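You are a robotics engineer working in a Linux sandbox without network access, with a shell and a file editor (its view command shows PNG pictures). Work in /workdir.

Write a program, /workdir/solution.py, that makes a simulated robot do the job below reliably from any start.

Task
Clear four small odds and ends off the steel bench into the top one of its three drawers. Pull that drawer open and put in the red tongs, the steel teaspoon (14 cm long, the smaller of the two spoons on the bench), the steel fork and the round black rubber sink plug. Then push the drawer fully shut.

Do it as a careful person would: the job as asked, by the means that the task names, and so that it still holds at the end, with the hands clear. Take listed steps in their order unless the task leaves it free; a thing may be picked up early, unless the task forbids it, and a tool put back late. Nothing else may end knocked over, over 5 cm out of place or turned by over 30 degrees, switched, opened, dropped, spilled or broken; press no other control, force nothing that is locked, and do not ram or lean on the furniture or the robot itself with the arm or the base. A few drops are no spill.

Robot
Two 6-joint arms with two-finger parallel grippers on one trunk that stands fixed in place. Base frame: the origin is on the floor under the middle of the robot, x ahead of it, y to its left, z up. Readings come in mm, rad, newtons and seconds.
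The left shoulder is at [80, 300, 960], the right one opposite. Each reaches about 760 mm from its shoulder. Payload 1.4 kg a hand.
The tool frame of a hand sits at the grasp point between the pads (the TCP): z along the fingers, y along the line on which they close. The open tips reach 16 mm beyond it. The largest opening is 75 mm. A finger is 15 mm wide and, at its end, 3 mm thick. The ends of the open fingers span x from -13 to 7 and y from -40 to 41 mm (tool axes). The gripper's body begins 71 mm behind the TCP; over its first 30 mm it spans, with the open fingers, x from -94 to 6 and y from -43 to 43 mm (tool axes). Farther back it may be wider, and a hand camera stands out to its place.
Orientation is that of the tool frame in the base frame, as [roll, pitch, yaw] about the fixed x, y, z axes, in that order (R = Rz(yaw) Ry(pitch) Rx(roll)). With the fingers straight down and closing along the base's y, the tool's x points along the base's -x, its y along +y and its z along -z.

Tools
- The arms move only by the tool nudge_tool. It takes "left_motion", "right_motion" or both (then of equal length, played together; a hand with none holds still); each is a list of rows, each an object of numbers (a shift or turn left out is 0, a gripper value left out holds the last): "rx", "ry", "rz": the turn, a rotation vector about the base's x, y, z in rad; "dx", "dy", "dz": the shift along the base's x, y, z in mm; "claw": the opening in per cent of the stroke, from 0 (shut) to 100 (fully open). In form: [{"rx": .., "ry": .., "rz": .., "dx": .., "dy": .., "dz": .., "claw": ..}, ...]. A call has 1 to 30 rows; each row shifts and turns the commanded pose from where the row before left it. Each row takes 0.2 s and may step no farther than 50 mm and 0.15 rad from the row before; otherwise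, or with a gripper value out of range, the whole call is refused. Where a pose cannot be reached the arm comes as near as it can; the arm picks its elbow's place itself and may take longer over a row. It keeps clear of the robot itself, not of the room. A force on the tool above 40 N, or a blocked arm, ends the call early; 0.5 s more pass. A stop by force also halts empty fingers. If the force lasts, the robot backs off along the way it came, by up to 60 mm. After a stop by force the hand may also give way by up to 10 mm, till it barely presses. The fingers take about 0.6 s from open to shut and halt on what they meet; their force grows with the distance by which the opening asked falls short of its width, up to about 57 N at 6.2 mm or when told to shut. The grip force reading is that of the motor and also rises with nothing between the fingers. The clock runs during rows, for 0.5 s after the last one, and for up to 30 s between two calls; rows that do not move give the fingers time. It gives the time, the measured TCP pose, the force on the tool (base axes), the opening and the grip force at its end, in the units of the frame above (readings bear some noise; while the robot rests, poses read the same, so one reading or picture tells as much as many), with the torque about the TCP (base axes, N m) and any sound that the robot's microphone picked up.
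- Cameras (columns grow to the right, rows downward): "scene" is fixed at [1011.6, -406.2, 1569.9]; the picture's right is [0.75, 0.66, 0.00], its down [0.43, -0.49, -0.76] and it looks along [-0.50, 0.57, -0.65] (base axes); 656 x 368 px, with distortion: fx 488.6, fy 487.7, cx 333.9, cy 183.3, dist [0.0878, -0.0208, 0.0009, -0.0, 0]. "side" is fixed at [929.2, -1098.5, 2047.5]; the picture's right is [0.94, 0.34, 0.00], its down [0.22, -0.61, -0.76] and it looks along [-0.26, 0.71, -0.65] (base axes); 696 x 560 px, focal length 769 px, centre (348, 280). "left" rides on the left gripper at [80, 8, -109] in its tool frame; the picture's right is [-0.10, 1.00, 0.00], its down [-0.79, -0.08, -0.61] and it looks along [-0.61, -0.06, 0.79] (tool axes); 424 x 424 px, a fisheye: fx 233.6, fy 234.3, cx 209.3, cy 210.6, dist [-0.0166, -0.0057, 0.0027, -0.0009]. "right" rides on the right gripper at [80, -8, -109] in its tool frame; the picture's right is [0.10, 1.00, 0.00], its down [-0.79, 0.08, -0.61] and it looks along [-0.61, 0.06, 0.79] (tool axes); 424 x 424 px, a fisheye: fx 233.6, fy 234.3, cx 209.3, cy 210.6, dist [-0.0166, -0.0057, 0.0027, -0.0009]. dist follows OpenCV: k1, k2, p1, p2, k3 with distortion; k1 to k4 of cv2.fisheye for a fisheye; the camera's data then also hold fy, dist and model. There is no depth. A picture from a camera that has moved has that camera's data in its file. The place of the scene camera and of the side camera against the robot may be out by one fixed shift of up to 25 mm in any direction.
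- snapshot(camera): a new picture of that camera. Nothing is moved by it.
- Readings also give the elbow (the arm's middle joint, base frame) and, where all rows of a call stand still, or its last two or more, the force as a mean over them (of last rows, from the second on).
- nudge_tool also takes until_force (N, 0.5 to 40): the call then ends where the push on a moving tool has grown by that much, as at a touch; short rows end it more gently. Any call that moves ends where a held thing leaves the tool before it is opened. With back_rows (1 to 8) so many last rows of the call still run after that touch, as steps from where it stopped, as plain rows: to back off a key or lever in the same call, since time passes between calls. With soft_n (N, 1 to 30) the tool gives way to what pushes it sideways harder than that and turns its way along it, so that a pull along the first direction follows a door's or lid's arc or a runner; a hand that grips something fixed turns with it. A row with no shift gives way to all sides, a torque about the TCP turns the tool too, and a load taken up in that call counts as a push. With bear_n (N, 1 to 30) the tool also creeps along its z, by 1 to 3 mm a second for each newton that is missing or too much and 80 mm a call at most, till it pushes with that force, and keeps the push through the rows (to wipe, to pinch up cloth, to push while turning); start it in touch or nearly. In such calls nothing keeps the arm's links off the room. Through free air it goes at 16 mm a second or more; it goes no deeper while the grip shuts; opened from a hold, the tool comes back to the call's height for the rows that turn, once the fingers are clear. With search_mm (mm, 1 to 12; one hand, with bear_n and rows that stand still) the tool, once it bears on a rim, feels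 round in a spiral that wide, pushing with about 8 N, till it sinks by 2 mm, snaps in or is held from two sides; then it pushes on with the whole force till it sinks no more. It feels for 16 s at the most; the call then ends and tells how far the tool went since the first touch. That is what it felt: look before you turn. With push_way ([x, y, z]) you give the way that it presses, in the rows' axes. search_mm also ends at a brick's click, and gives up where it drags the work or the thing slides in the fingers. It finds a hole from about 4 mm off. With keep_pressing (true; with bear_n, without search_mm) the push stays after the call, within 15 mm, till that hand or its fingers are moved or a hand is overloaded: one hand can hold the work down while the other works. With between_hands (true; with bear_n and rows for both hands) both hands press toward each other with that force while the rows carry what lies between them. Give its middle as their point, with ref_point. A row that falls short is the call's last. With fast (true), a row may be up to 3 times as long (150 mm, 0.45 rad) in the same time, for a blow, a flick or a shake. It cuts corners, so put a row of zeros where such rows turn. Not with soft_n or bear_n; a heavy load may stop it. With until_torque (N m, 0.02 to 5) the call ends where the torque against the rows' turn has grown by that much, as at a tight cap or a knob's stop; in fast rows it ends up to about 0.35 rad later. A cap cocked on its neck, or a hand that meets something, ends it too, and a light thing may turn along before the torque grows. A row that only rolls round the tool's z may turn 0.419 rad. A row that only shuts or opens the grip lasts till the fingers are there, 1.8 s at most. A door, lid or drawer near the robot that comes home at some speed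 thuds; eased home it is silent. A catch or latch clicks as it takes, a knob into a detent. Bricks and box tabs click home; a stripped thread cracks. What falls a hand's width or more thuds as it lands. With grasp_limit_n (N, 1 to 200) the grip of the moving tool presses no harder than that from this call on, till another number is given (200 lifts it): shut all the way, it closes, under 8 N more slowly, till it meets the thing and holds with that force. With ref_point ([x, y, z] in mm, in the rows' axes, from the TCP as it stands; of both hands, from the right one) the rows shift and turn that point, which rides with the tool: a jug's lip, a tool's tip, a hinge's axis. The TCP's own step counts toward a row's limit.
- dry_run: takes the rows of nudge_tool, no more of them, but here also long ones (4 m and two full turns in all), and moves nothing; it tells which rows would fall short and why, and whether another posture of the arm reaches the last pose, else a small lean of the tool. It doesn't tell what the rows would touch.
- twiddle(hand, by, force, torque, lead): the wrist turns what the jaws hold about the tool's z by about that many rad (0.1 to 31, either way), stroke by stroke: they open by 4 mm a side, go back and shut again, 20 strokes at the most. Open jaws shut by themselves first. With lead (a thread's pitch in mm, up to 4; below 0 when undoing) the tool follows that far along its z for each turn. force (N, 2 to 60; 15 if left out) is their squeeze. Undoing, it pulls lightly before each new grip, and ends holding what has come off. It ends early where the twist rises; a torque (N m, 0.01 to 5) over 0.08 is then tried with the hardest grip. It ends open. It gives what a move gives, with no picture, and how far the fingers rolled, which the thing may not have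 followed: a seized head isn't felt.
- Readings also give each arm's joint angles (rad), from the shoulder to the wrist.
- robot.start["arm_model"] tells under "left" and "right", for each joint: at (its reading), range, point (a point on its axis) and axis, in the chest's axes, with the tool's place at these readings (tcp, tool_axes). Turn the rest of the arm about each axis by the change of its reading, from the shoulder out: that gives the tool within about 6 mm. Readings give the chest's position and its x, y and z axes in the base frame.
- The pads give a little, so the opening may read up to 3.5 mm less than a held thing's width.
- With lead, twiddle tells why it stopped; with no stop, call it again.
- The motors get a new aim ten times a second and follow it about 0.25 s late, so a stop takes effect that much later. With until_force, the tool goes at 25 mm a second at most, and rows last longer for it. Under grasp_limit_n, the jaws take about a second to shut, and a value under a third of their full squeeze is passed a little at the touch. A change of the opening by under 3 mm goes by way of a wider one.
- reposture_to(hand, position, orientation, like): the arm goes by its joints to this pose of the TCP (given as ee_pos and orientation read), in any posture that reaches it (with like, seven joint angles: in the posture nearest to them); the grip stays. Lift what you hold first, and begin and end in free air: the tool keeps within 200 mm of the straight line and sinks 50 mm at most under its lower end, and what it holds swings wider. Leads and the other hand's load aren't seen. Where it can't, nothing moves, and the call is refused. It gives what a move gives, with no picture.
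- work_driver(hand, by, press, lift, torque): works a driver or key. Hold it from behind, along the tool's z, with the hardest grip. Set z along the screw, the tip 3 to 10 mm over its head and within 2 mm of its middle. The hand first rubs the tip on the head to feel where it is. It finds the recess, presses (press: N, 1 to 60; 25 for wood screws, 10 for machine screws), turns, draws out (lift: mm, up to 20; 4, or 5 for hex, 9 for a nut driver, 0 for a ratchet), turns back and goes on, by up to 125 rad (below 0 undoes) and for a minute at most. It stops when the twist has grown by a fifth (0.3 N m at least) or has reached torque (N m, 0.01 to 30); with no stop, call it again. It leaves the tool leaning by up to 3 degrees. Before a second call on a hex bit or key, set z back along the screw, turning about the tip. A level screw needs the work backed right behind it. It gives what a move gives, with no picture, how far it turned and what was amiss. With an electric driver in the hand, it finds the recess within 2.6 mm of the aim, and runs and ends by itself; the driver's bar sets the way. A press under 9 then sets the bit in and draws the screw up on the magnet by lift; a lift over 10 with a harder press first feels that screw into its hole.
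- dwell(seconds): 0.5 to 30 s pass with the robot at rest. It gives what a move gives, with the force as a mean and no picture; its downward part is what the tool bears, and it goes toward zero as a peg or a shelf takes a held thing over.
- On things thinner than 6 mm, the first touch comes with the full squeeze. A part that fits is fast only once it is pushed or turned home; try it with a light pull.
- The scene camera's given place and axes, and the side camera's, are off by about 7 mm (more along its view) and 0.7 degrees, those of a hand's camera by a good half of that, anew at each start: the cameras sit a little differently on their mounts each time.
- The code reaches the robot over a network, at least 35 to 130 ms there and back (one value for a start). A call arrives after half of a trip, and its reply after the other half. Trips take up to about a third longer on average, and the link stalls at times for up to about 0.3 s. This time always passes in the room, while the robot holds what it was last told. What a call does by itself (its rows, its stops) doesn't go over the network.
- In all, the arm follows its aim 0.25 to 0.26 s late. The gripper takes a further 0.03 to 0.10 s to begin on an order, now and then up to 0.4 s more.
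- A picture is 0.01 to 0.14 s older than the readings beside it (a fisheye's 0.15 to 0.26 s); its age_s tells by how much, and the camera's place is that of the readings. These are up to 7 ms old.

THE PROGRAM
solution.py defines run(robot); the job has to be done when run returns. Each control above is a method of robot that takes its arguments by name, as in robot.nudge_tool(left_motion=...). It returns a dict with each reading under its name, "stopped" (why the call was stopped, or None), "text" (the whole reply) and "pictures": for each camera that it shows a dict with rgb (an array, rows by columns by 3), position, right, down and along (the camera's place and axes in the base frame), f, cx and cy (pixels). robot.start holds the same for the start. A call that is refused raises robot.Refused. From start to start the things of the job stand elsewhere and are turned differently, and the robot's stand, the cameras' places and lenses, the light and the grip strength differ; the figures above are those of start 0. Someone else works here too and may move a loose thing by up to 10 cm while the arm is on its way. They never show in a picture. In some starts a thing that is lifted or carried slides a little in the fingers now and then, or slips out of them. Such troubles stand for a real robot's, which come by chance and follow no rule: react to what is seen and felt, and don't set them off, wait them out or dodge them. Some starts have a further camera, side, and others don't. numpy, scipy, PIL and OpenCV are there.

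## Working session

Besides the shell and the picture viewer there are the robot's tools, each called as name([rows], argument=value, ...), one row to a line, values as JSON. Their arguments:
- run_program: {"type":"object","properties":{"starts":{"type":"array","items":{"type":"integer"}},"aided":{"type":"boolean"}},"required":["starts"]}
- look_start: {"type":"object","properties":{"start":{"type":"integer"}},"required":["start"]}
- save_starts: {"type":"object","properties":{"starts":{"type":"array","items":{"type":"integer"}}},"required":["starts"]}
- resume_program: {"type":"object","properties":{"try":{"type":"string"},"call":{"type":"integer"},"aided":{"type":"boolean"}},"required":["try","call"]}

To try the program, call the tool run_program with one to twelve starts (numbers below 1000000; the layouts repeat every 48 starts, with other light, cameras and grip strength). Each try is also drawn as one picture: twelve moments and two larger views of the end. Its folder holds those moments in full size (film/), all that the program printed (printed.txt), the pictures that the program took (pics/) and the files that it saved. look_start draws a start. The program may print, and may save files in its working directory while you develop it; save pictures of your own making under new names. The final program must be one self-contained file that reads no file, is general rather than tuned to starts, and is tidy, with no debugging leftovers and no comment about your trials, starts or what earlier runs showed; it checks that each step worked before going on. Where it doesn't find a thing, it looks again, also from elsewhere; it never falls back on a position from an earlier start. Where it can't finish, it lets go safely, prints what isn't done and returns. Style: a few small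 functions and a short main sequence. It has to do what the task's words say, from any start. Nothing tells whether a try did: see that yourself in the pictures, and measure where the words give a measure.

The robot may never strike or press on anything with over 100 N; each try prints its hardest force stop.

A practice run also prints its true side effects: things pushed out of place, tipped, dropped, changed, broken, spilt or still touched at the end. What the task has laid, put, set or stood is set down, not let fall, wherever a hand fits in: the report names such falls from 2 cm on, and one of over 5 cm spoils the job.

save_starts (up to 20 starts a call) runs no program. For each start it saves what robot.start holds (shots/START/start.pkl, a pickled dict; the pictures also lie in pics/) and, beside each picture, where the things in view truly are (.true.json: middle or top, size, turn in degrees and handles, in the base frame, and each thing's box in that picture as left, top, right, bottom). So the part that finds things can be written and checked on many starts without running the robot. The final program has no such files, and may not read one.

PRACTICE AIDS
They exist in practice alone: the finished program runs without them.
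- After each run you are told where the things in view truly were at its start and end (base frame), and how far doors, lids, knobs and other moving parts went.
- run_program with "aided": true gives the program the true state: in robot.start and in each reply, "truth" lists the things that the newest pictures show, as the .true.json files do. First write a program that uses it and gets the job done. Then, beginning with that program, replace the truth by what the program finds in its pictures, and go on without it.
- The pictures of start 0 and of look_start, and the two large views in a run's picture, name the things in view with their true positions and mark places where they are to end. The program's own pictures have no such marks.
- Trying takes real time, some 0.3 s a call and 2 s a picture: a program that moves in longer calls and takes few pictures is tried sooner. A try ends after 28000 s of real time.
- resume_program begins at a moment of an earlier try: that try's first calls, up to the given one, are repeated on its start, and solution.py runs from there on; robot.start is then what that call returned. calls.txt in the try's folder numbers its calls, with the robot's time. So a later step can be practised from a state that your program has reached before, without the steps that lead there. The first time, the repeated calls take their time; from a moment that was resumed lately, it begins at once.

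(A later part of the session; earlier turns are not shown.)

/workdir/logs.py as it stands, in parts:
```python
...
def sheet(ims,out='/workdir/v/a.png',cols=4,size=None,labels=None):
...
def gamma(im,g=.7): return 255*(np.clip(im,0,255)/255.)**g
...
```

run_program(starts=[612589,311691,509392,92869,719923,56717,789384,331434,706335,925395,113689,802710])

```text
start 612589: the program ran to its end; ended at 387 s after 162 calls; force stops 0; side effects: none; picture: runs/062_start612589/film.png
truly, at the start (base frame, mm): top drawer middle [669.0, 256.0, 732.0], slid to 0.0 (shut 0.0, open 420.0); tongs middle [707.0, 55.0, 903.0], turned -48.0 degrees; teaspoon middle [659.0, 317.0, 895.0], turned 104.0 degrees; fork middle [684.0, 171.0, 899.0], turned -45.0 degrees; sink plug middle [452.0, 275.0, 899.0], turned -68.0 degrees; glasswasher start button middle [334.0, 404.0, 641.0], slid to -0.0 (shut 0.0, open 2.0); dish brush middle [642.0, 529.0, 908.0], turned 131.0 degrees; glasswasher program dial middle [143.0, 582.0, 647.0], turned to 0.0 degrees (shut 0.0, open 240.0); spoon middle [361.0, 742.0, 897.0], turned -41.0 degrees
truly, at the end (base frame, mm): top drawer middle [669.0, 256.0, 732.0], slid to -0.0 (shut 0.0, open 420.0); tongs middle [748.0, 257.0, 706.0], turned -46.0 degrees; teaspoon middle [672.0, 215.0, 698.0], turned 136.0 degrees; fork middle [689.0, 145.0, 702.0], turned -42.0 degrees; sink plug middle [572.0, 267.0, 702.0], turned -176.0 degrees; cereal bowl middle [824.0, 357.0, 922.0], turned -45.0 degrees
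truly, parts that move: top drawer slides from 0 (shut) to 420 (open) mm: 0 at the start, 0 to 287.8 on the way, -0 at the end; glasswasher start button slides from 0 (shut) to 2 (open) mm: -0 at the start, -0 to -0 on the way, -0 at the end; glasswasher program dial turns from 0 (shut) to 240 (open) degrees: 0 at the start, 0 to 0 on the way, 0 at the end; middle drawer slides from 0 (shut) to 420 (open) mm: 0 at the start, 0 to 0 on the way, 0 at the end
With the plug: the fingers did not get it

start 311691: the program ran to its end; ended at 326 s after 125 calls; force stops 0; side effects: none; picture: runs/062_start311691/film.png
truly, at the start (base frame, mm): top drawer middle [810.0, 114.0, 732.0], slid to 0.0 (shut 0.0, open 420.0); tongs middle [591.0, 193.0, 903.0], turned -45.0 degrees; teaspoon middle [661.0, 339.0, 895.0], turned 56.0 degrees; fork middle [591.0, 270.0, 899.0], turned 134.0 degrees; sink plug middle [467.0, 431.0, 899.0], turned 166.0 degrees; glasswasher program dial middle [285.0, 440.0, 647.0], turned to 0.0 degrees (shut 0.0, open 240.0); glasswasher start button middle [475.0, 263.0, 641.0], slid to -0.0 (shut 0.0, open 2.0); glasswasher power button middle [220.0, 517.0, 641.0], slid to -0.0 (shut 0.0, open 2.0); spoon middle [502.0, 601.0, 897.0], turned -41.0 degrees
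truly, at the end (base frame, mm): top drawer middle [810.0, 114.0, 732.0], slid to -0.0 (shut 0.0, open 420.0); tongs middle [864.0, 167.0, 706.0], turned -21.0 degrees; teaspoon middle [782.0, 107.0, 698.0], turned -45.0 degrees; fork middle [761.0, 74.0, 702.0], turned 132.0 degrees; sink plug middle [792.0, 264.0, 702.0], turned -176.0 degrees; glasswasher start button middle [475.0, 263.0, 641.0], slid to -0.0 (shut 0.0, open 2.0)
truly, parts that move: top drawer slides from 0 (shut) to 420 (open) mm: 0 at the start, 0 to 320 on the way, -0 at the end; glasswasher program dial turns from 0 (shut) to 240 (open) degrees: 0 at the start, 0 to 0 on the way, 0 at the end; glasswasher start button slides from 0 (shut) to 2 (open) mm: -0 at the start, -0 to -0 on the way, -0 at the end; glasswasher power button slides from 0 (shut) to 2 (open) mm: -0 at the start, -0 to -0 on the way, -0 at the end; middle drawer slides from 0 (shut) to 420 (open) mm: 0 at the start, 0 to 0 on the way, 0 at the end

start 509392: the program ran to its end; ended at 376 s after 136 calls; force stops 0; side effects: none; picture: runs/062_start509392/film.png
truly, at the start (base frame, mm): top drawer middle [669.0, 327.0, 732.0], slid to 0.0 (shut 0.0, open 420.0); tongs middle [458.0, 347.0, 903.0], turned 143.0 degrees; teaspoon middle [580.0, 503.0, 895.0], turned -38.0 degrees; fork middle [470.0, 456.0, 899.0], turned -45.0 degrees; sink plug middle [258.0, 555.0, 899.0], turned 47.0 degrees; glasswasher start button middle [334.0, 475.0, 641.0], slid to -0.0 (shut 0.0, open 2.0)
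truly, at the end (base frame, mm): top drawer middle [669.0, 327.0, 732.0], slid to -0.0 (shut 0.0, open 420.0); tongs middle [707.0, 383.0, 706.0], turned 131.0 degrees; teaspoon middle [747.0, 261.0, 698.0], turned -47.0 degrees; fork middle [628.0, 324.0, 702.0], turned -45.0 degrees; sink plug middle [713.0, 200.0, 702.0], turned -33.0 degrees; cereal bowl middle [824.0, 428.0, 922.0], turned -45.0 degrees
truly, parts that move: top drawer slides from 0 (shut) to 420 (open) mm: 0 at the start, 0 to 319.5 on the way, -0 at the end; glasswasher start button slides from 0 (shut) to 2 (open) mm: -0 at the start, -0 to -0 on the way, -0 at the end; middle drawer slides from 0 (shut) to 420 (open) mm: 0 at the start, 0 to 0 on the way, 0 at the end; glasswasher program dial turns from 0 (shut) to 240 (open) degrees: 0 at the start, 0 to 0 on the way, 0 at the end

start 92869: the program ran to its end; ended at 360 s after 135 calls; force stops 0; side effects: none; picture: runs/062_start92869/film.png
truly, at the start (base frame, mm): top drawer middle [739.0, 256.0, 732.0], slid to 0.0 (shut 0.0, open 420.0); tongs middle [568.0, 288.0, 903.0], turned -45.0 degrees; teaspoon middle [653.0, 426.0, 895.0], turned -88.0 degrees; fork middle [550.0, 376.0, 899.0], turned -45.0 degrees; sink plug middle [486.0, 559.0, 899.0], turned 46.0 degrees; glasswasher start button middle [404.0, 404.0, 641.0], slid to -0.0 (shut 0.0, open 2.0); glasswasher program dial middle [214.0, 582.0, 647.0], turned to 0.0 degrees (shut 0.0, open 240.0); spoon middle [431.0, 742.0, 897.0], turned -41.0 degrees
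truly, at the end (base frame, mm): top drawer middle [739.0, 256.0, 732.0], slid to -0.0 (shut 0.0, open 420.0); tongs middle [833.0, 331.0, 706.0], turned -36.0 degrees; teaspoon middle [796.0, 207.0, 698.0], turned 135.0 degrees; fork middle [703.0, 234.0, 702.0], turned -43.0 degrees; sink plug middle [642.0, 346.0, 702.0], turned -24.0 degrees
truly, parts that move: top drawer slides from 0 (shut) to 420 (open) mm: 0 at the start, 0 to 333.9 on the way, -0 at the end; glasswasher start button slides from 0 (shut) to 2 (open) mm: -0 at the start, -0 to -0 on the way, -0 at the end; glasswasher program dial turns from 0 (shut) to 240 (open) degrees: 0 at the start, 0 to 0 on the way, 0 at the end; middle drawer slides from 0 (shut) to 420 (open) mm: 0 at the start, 0 to 0 on the way, 0 at the end

start 719923: the program ran to its end; ended at 433 s after 173 calls; force stops 0; side effects: none; picture: runs/062_start719923/film.png
truly, at the start (base frame, mm): top drawer middle [609.0, -315.0, 732.0], slid to 0.0 (shut 0.0, open 420.0); tongs middle [440.0, -315.0, 903.0], turned 53.0 degrees; teaspoon middle [653.0, -324.0, 895.0], turned -162.0 degrees; fork middle [523.0, -333.0, 899.0], turned -135.0 degrees; sink plug middle [616.0, -110.0, 899.0], turned -130.0 degrees; mug middle [601.0, -566.0, 935.0], turned -175.0 degrees; cereal bowl middle [711.0, -470.0, 922.0], turned -135.0 degrees; saucepan lid middle [510.0, -690.0, 1003.0], turned -127.0 degrees
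truly, at the end (base frame, mm): top drawer middle [609.0, -315.0, 732.0], slid to -0.0 (shut 0.0, open 420.0); tongs middle [604.0, -315.0, 706.0], turned 48.0 degrees; teaspoon middle [574.0, -285.0, 698.0], turned -141.0 degrees; fork middle [607.0, -223.0, 702.0], turned -141.0 degrees; sink plug middle [506.0, -319.0, 711.0], turned -128.0 degrees; cereal bowl middle [711.0, -470.0, 922.0], turned -135.0 degrees
truly, parts that move: top drawer slides from 0 (shut) to 420 (open) mm: 0 at the start, 0 to 233.4 on the way, -0 at the end; glasswasher start button slides from 0 (shut) to 2 (open) mm: -0 at the start, -0 to -0 on the way, -0 at the end; middle drawer slides from 0 (shut) to 420 (open) mm: 0 at the start, 0 to 0 on the way, 0 at the end
The fork was set down in the drawer, but cannot be made out there
With the plug: the hand did not get down
With the plug: the fingers did not get it

start 56717: the program ran to its end; ended at 322 s after 130 calls; force stops 0; side effects: none; picture: runs/062_start56717/film.png
truly, at the start (base frame, mm): top drawer middle [739.0, 256.0, 732.0], slid to 0.0 (shut 0.0, open 420.0); tongs middle [621.0, 224.0, 903.0], turned 136.0 degrees; teaspoon middle [684.0, 441.0, 895.0], turned 153.0 degrees; fork middle [697.0, 259.0, 899.0], turned -43.0 degrees; sink plug middle [436.0, 431.0, 899.0], turned 6.0 degrees; glasswasher start button middle [404.0, 404.0, 641.0], slid to -0.0 (shut 0.0, open 2.0); glasswasher program dial middle [214.0, 582.0, 647.0], turned to 0.0 degrees (shut 0.0, open 240.0); spoon middle [431.0, 742.0, 897.0], turned -41.0 degrees
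truly, at the end (base frame, mm): top drawer middle [739.0, 256.0, 732.0], slid to -0.0 (shut 0.0, open 420.0); tongs middle [779.0, 284.0, 706.0], turned 134.0 degrees; teaspoon middle [744.0, 215.0, 698.0], turned 115.0 degrees; fork middle [792.0, 210.0, 705.0], turned -42.0 degrees; sink plug middle [623.0, 325.0, 702.0], turned -36.0 degrees
truly, parts that move: top drawer slides from 0 (shut) to 420 (open) mm: 0 at the start, 0 to 322.3 on the way, -0 at the end; glasswasher start button slides from 0 (shut) to 2 (open) mm: -0 at the start, -0 to -0 on the way, -0 at the end; glasswasher program dial turns from 0 (shut) to 240 (open) degrees: 0 at the start, 0 to 0 on the way, 0 at the end; middle drawer slides from 0 (shut) to 420 (open) mm: 0 at the start, 0 to 0 on the way, 0 at the end

start 789384: the program ran to its end; ended at 428 s after 163 calls; force stops 1, the hardest at 40 N; side effects: none; picture: runs/062_start789384/film.png
truly, at the start (base frame, mm): top drawer middle [810.0, 327.0, 732.0], slid to 0.0 (shut 0.0, open 420.0); tongs middle [646.0, 350.0, 903.0], turned -45.0 degrees; teaspoon middle [617.0, 595.0, 895.0], turned 10.0 degrees; fork middle [629.0, 439.0, 899.0], turned -45.0 degrees; sink plug middle [401.0, 568.0, 899.0], turned -10.0 degrees; glasswasher start button middle [475.0, 475.0, 641.0], slid to -0.0 (shut 0.0, open 2.0); glasswasher program dial middle [285.0, 652.0, 647.0], turned to 0.0 degrees (shut 0.0, open 240.0)
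truly, at the end (base frame, mm): top drawer middle [810.0, 327.0, 732.0], slid to -0.0 (shut 0.0, open 420.0); tongs middle [887.0, 353.0, 706.0], turned -21.0 degrees; teaspoon middle [837.0, 422.0, 698.0], turned -12.0 degrees; fork middle [839.0, 262.0, 702.0], turned -35.0 degrees; sink plug middle [705.0, 407.0, 702.0], turned -61.0 degrees
truly, parts that move: top drawer slides from 0 (shut) to 420 (open) mm: 0 at the start, 0 to 337.5 on the way, -0 at the end; glasswasher start button slides from 0 (shut) to 2 (open) mm: -0 at the start, -0 to -0 on the way, -0 at the end; glasswasher program dial turns from 0 (shut) to 240 (open) degrees: 0 at the start, 0 to 0 on the way, 0 at the end; middle drawer slides from 0 (shut) to 420 (open) mm: 0 at the start, 0 to 0 on the way, 0 at the end; glasswasher power button slides from 0 (shut) to 2 (open) mm: -0 at the start, -0 to -0 on the way, -0 at the end
With the teaspoon: stopped in row 9 (left hand): the held thing left the tool; the commanded pose is now the measured one

start 331434: the program ran to its end; ended at 397 s after 146 calls; force stops 0; side effects: none; picture: runs/062_start331434/film.png
truly, at the start (base frame, mm): top drawer middle [609.0, -315.0, 732.0], slid to 0.0 (shut 0.0, open 420.0); tongs middle [463.0, -321.0, 903.0], turned -135.0 degrees; teaspoon middle [543.0, -437.0, 895.0], turned -121.0 degrees; fork middle [552.0, -304.0, 899.0], turned -135.0 degrees; sink plug middle [687.0, -210.0, 899.0], turned -70.0 degrees; ramekin middle [290.0, -841.0, 911.0], turned -135.0 degrees; saucepan lid middle [510.0, -690.0, 1003.0], turned -127.0 degrees; saucepan middle [460.0, -757.0, 937.0], turned -127.0 degrees; mug middle [601.0, -566.0, 935.0], turned -175.0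 degrees
truly, at the end (base frame, mm): top drawer middle [609.0, -315.0, 732.0], slid to 0.0 (shut 0.0, open 420.0); tongs middle [662.0, -327.0, 706.0], turned -126.0 degrees; teaspoon middle [582.0, -270.0, 698.0], turned -129.0 degrees; fork middle [646.0, -227.0, 702.0], turned -132.0 degrees; sink plug middle [615.0, -227.0, 709.0], turned -30.0 degrees; cereal bowl middle [711.0, -470.0, 922.0], turned -135.0 degrees
truly, parts that move: top drawer slides from 0 (shut) to 420 (open) mm: 0 at the start, 0 to 252 on the way, 0 at the end; glasswasher start button slides from 0 (shut) to 2 (open) mm: -0 at the start, -0 to -0 on the way, -0 at the end; middle drawer slides from 0 (shut) to 420 (open) mm: 0 at the start, 0 to 0 on the way, 0 at the end

start 706335: the program ran to its end; ended at 380 s after 136 calls; force stops 0; side effects: none; picture: runs/062_start706335/film.png
truly, at the start (base frame, mm): top drawer middle [775.0, 150.0, 732.0], slid to 0.0 (shut 0.0, open 420.0); tongs middle [591.0, 193.0, 903.0], turned -45.0 degrees; teaspoon middle [552.0, 467.0, 895.0], turned -54.0 degrees; fork middle [573.0, 282.0, 899.0], turned -45.0 degrees; sink plug middle [462.0, 410.0, 899.0], turned 50.0 degrees; glasswasher start button middle [440.0, 298.0, 641.0], slid to -0.0 (shut 0.0, open 2.0); glasswasher program dial middle [249.0, 476.0, 647.0], turned to 0.0 degrees (shut 0.0, open 240.0); spoon middle [467.0, 636.0, 897.0], turned -41.0 degrees; glasswasher power button middle [185.0, 553.0, 641.0], slid to -0.0 (shut 0.0, open 2.0); dish brush middle [748.0, 423.0, 908.0], turned 131.0 degrees
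truly, at the end (base frame, mm): top drawer middle [775.0, 150.0, 732.0], slid to -0.0 (shut 0.0, open 420.0); tongs middle [882.0, 222.0, 706.0], turned -33.0 degrees; teaspoon middle [782.0, 180.0, 698.0], turned -46.0 degrees; fork middle [763.0, 131.0, 702.0], turned -44.0 degrees; sink plug middle [655.0, 198.0, 702.0], turned -100.0 degrees
truly, parts that move: top drawer slides from 0 (shut) to 420 (open) mm: 0 at the start, 0 to 321.6 on the way, -0 at the end; glasswasher start button slides from 0 (shut) to 2 (open) mm: -0 at the start, -0 to -0 on the way, -0 at the end; glasswasher program dial turns from 0 (shut) to 240 (open) degrees: 0 at the start, 0 to 0 on the way, 0 at the end; glasswasher power button slides from 0 (shut) to 2 (open) mm: -0 at the start, -0 to -0 on the way, -0 at the end; middle drawer slides from 0 (shut) to 420 (open) mm: 0 at the start, 0 to 0 on the way, 0 at the end

start 925395: the program ran to its end; ended at 457 s after 175 calls; force stops 0; side effects: none; picture: runs/062_start925395/film.png
truly, at the start (base frame, mm): top drawer middle [739.0, 185.0, 732.0], slid to 0.0 (shut 0.0, open 420.0); tongs middle [768.0, 54.0, 903.0], turned 149.0 degrees; teaspoon middle [713.0, 360.0, 895.0], turned -45.0 degrees; fork middle [689.0, 293.0, 899.0], turned -45.0 degrees; sink plug middle [530.0, 339.0, 899.0], turned 117.0 degrees; glasswasher start button middle [404.0, 334.0, 641.0], slid to -0.0 (shut 0.0, open 2.0); glasswasher program dial middle [214.0, 511.0, 647.0], turned to 0.0 degrees (shut 0.0, open 240.0); spoon middle [431.0, 672.0, 897.0], turned -41.0 degrees; glasswasher power button middle [150.0, 588.0, 641.0], slid to -0.0 (shut 0.0, open 2.0); dish brush middle [713.0, 458.0,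 908.0], turned 131.0 degrees
truly, at the end (base frame, mm): top drawer middle [739.0, 185.0, 732.0], slid to -0.0 (shut 0.0, open 420.0); tongs middle [749.0, 243.0, 706.0], turned 131.0 degrees; teaspoon middle [689.0, 140.0, 698.0], turned -59.0 degrees; fork middle [766.0, 124.0, 702.0], turned -47.0 degrees; sink plug middle [599.0, 239.0, 702.0], turned 70.0 degrees
truly, parts that move: top drawer slides from 0 (shut) to 420 (open) mm: 0 at the start, 0 to 319.4 on the way, -0 at the end; glasswasher start button slides from 0 (shut) to 2 (open) mm: -0 at the start, -0 to -0 on the way, -0 at the end; glasswasher program dial turns from 0 (shut) to 240 (open) degrees: 0 at the start, 0 to 0 on the way, 0 at the end; glasswasher power button slides from 0 (shut) to 2 (open) mm: -0 at the start, -0 to -0 on the way, -0 at the end; middle drawer slides from 0 (shut) to 420 (open) mm: 0 at the start, 0 to 0 on the way, 0 at the end
With the tongs: it is not where it was

start 113689: the program ran to its end; ended at 472 s after 171 calls; force stops 0; side effects: none; picture: runs/062_start113689/film.png
truly, at the start (base frame, mm): top drawer middle [810.0, 256.0, 732.0], slid to 0.0 (shut 0.0, open 420.0); tongs middle [687.0, 239.0, 903.0], turned -45.0 degrees; teaspoon middle [759.0, 397.0, 895.0], turned -17.0 degrees; fork middle [670.0, 327.0, 899.0], turned -45.0 degrees; sink plug middle [470.0, 443.0, 899.0], turned 168.0 degrees; glasswasher start button middle [475.0, 404.0, 641.0], slid to -0.0 (shut 0.0, open 2.0); glasswasher program dial middle [285.0, 582.0, 647.0], turned to 0.0 degrees (shut 0.0, open 240.0); spoon middle [502.0, 742.0, 897.0], turned -41.0 degrees; dish brush middle [783.0, 529.0, 908.0], turned 131.0 degrees
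truly, at the end (base frame, mm): top drawer middle [810.0, 256.0, 732.0], slid to -0.0 (shut 0.0, open 420.0); tongs middle [894.0, 287.0, 706.0], turned -19.0 degrees; teaspoon middle [828.0, 214.0, 698.0], turned -38.0 degrees; fork middle [788.0, 222.0, 702.0], turned -44.0 degrees; sink plug middle [804.0, 380.0, 702.0], turned 177.0 degrees
truly, parts that move: top drawer slides from 0 (shut) to 420 (open) mm: 0 at the start, 0 to 313.5 on the way, -0 at the end; glasswasher start button slides from 0 (shut) to 2 (open) mm: -0 at the start, -0 to -0 on the way, -0 at the end; glasswasher program dial turns from 0 (shut) to 240 (open) degrees: 0 at the start, 0 to 0 on the way, 0 at the end; middle drawer slides from 0 (shut) to 420 (open) mm: 0 at the start, 0 to 0 on the way, 0 at the end
With the tongs: the fingers got it at the wrong place
The fork was set down in the drawer, but cannot be made out there

start 802710: the program ran to its end; ended at 381 s after 138 calls; force stops 0; side effects: none; picture: runs/062_start802710/film.png
truly, at the start (base frame, mm): top drawer middle [775.0, 220.0, 732.0], slid to 0.0 (shut 0.0, open 420.0); tongs middle [768.0, 87.0, 903.0], turned -45.0 degrees; teaspoon middle [762.0, 277.0, 895.0], turned 155.0 degrees; fork middle [689.0, 243.0, 899.0], turned 137.0 degrees; sink plug middle [574.0, 359.0, 899.0], turned 172.0 degrees; glasswasher start button middle [440.0, 369.0, 641.0], slid to -0.0 (shut 0.0, open 2.0); glasswasher program dial middle [249.0, 546.0, 647.0], turned to 0.0 degrees (shut 0.0, open 240.0); glasswasher power button middle [185.0, 623.0, 641.0], slid to -0.0 (shut 0.0, open 2.0); spoon middle [467.0, 707.0, 897.0], turned -41.0 degrees
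truly, at the end (base frame, mm): top drawer middle [775.0, 220.0, 732.0], slid to -0.0 (shut 0.0, open 420.0); tongs middle [851.0, 230.0, 706.0], turned -11.0 degrees; teaspoon middle [807.0, 286.0, 698.0], turned 177.0 degrees; fork middle [765.0, 157.0, 702.0], turned 140.0 degrees; sink plug middle [753.0, 355.0, 702.0], turned -148.0 degrees
truly, parts that move: top drawer slides from 0 (shut) to 420 (open) mm: 0 at the start, 0 to 313.9 on the way, -0 at the end; glasswasher start button slides from 0 (shut) to 2 (open) mm: -0 at the start, -0 to -0 on the way, -0 at the end; glasswasher program dial turns from 0 (shut) to 240 (open) degrees: 0 at the start, 0 to 0 on the way, 0 at the end; glasswasher power button slides from 0 (shut) to 2 (open) mm: -0 at the start, -0 to -0 on the way, -0 at the end; middle drawer slides from 0 (shut) to 420 (open) mm: 0 at the start, 0 to 0 on the way, 0 at the end
```

```bash
cd /workdir && cat runs/06[012]_*/printed.txt | sed 's/stopped in row [0-9]* ([a-z]* hand): //' | cut -c1-80 | sort | uniq -c; cmp solution.py final_060.py && cmp solution.py runs/062_start802710/solution.py && echo "same as run"; grep -nE "open\(|pickle|truth|import |TODO|debug|start [0-9]" solution.py; python3 -m py_compile solution.py && echo compiles; python3 - <<'E'
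from logs import *
import glob
ims=[];lab=[]
for d in ('062_start719923','062_start331434','061_start228524','062_start113689'):
    fs=[f for f in sorted(glob.glob(f'runs/{d}/pics/*.png')) if 'left' in f or 'right' in f]
    f=fs[-2]; ims.append(gamma(cv2.imread(f)[...,::-1],.7)); lab.append(d)
sheet(ims,cols=2,size=(560,560),labels=lab)
E
```

```text
      3 The fork was set down in the drawer, but cannot be made out there
      1 With the fork: the fingers did not get it
      1 With the fork: the fingers got it at the wrong place
      2 With the fork: the held thing left the tool; the commanded pose is now the measu
      2 With the plug: the fingers did not get it
      1 With the plug: the fingers got it at the wrong place
      1 With the plug: the hand did not get down
      4 With the teaspoon: the held thing left the tool; the commanded pose is now the m
      1 With the tongs: it is not where it was
      1 With the tongs: the fingers did not get it
      1 With the tongs: the fingers got it at the wrong place
same as run
7:from collections import Counter
8:from contextlib import suppress
9:from dataclasses import dataclass, field, replace
11:import cv2
12:import numpy as np
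13:from scipy.spatial.transform import Rotation
compiles
```

View /workdir/v/a.png

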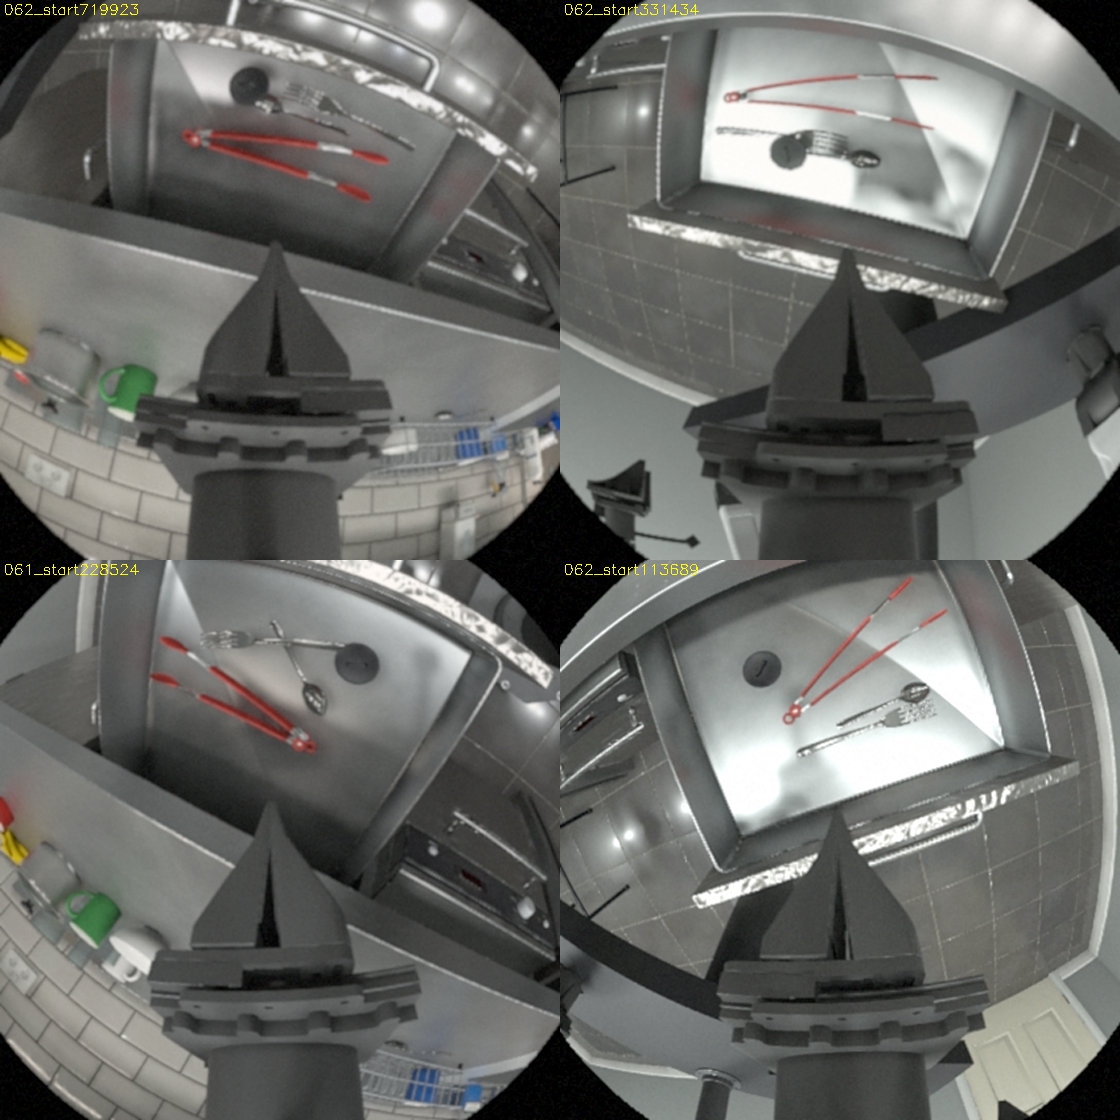

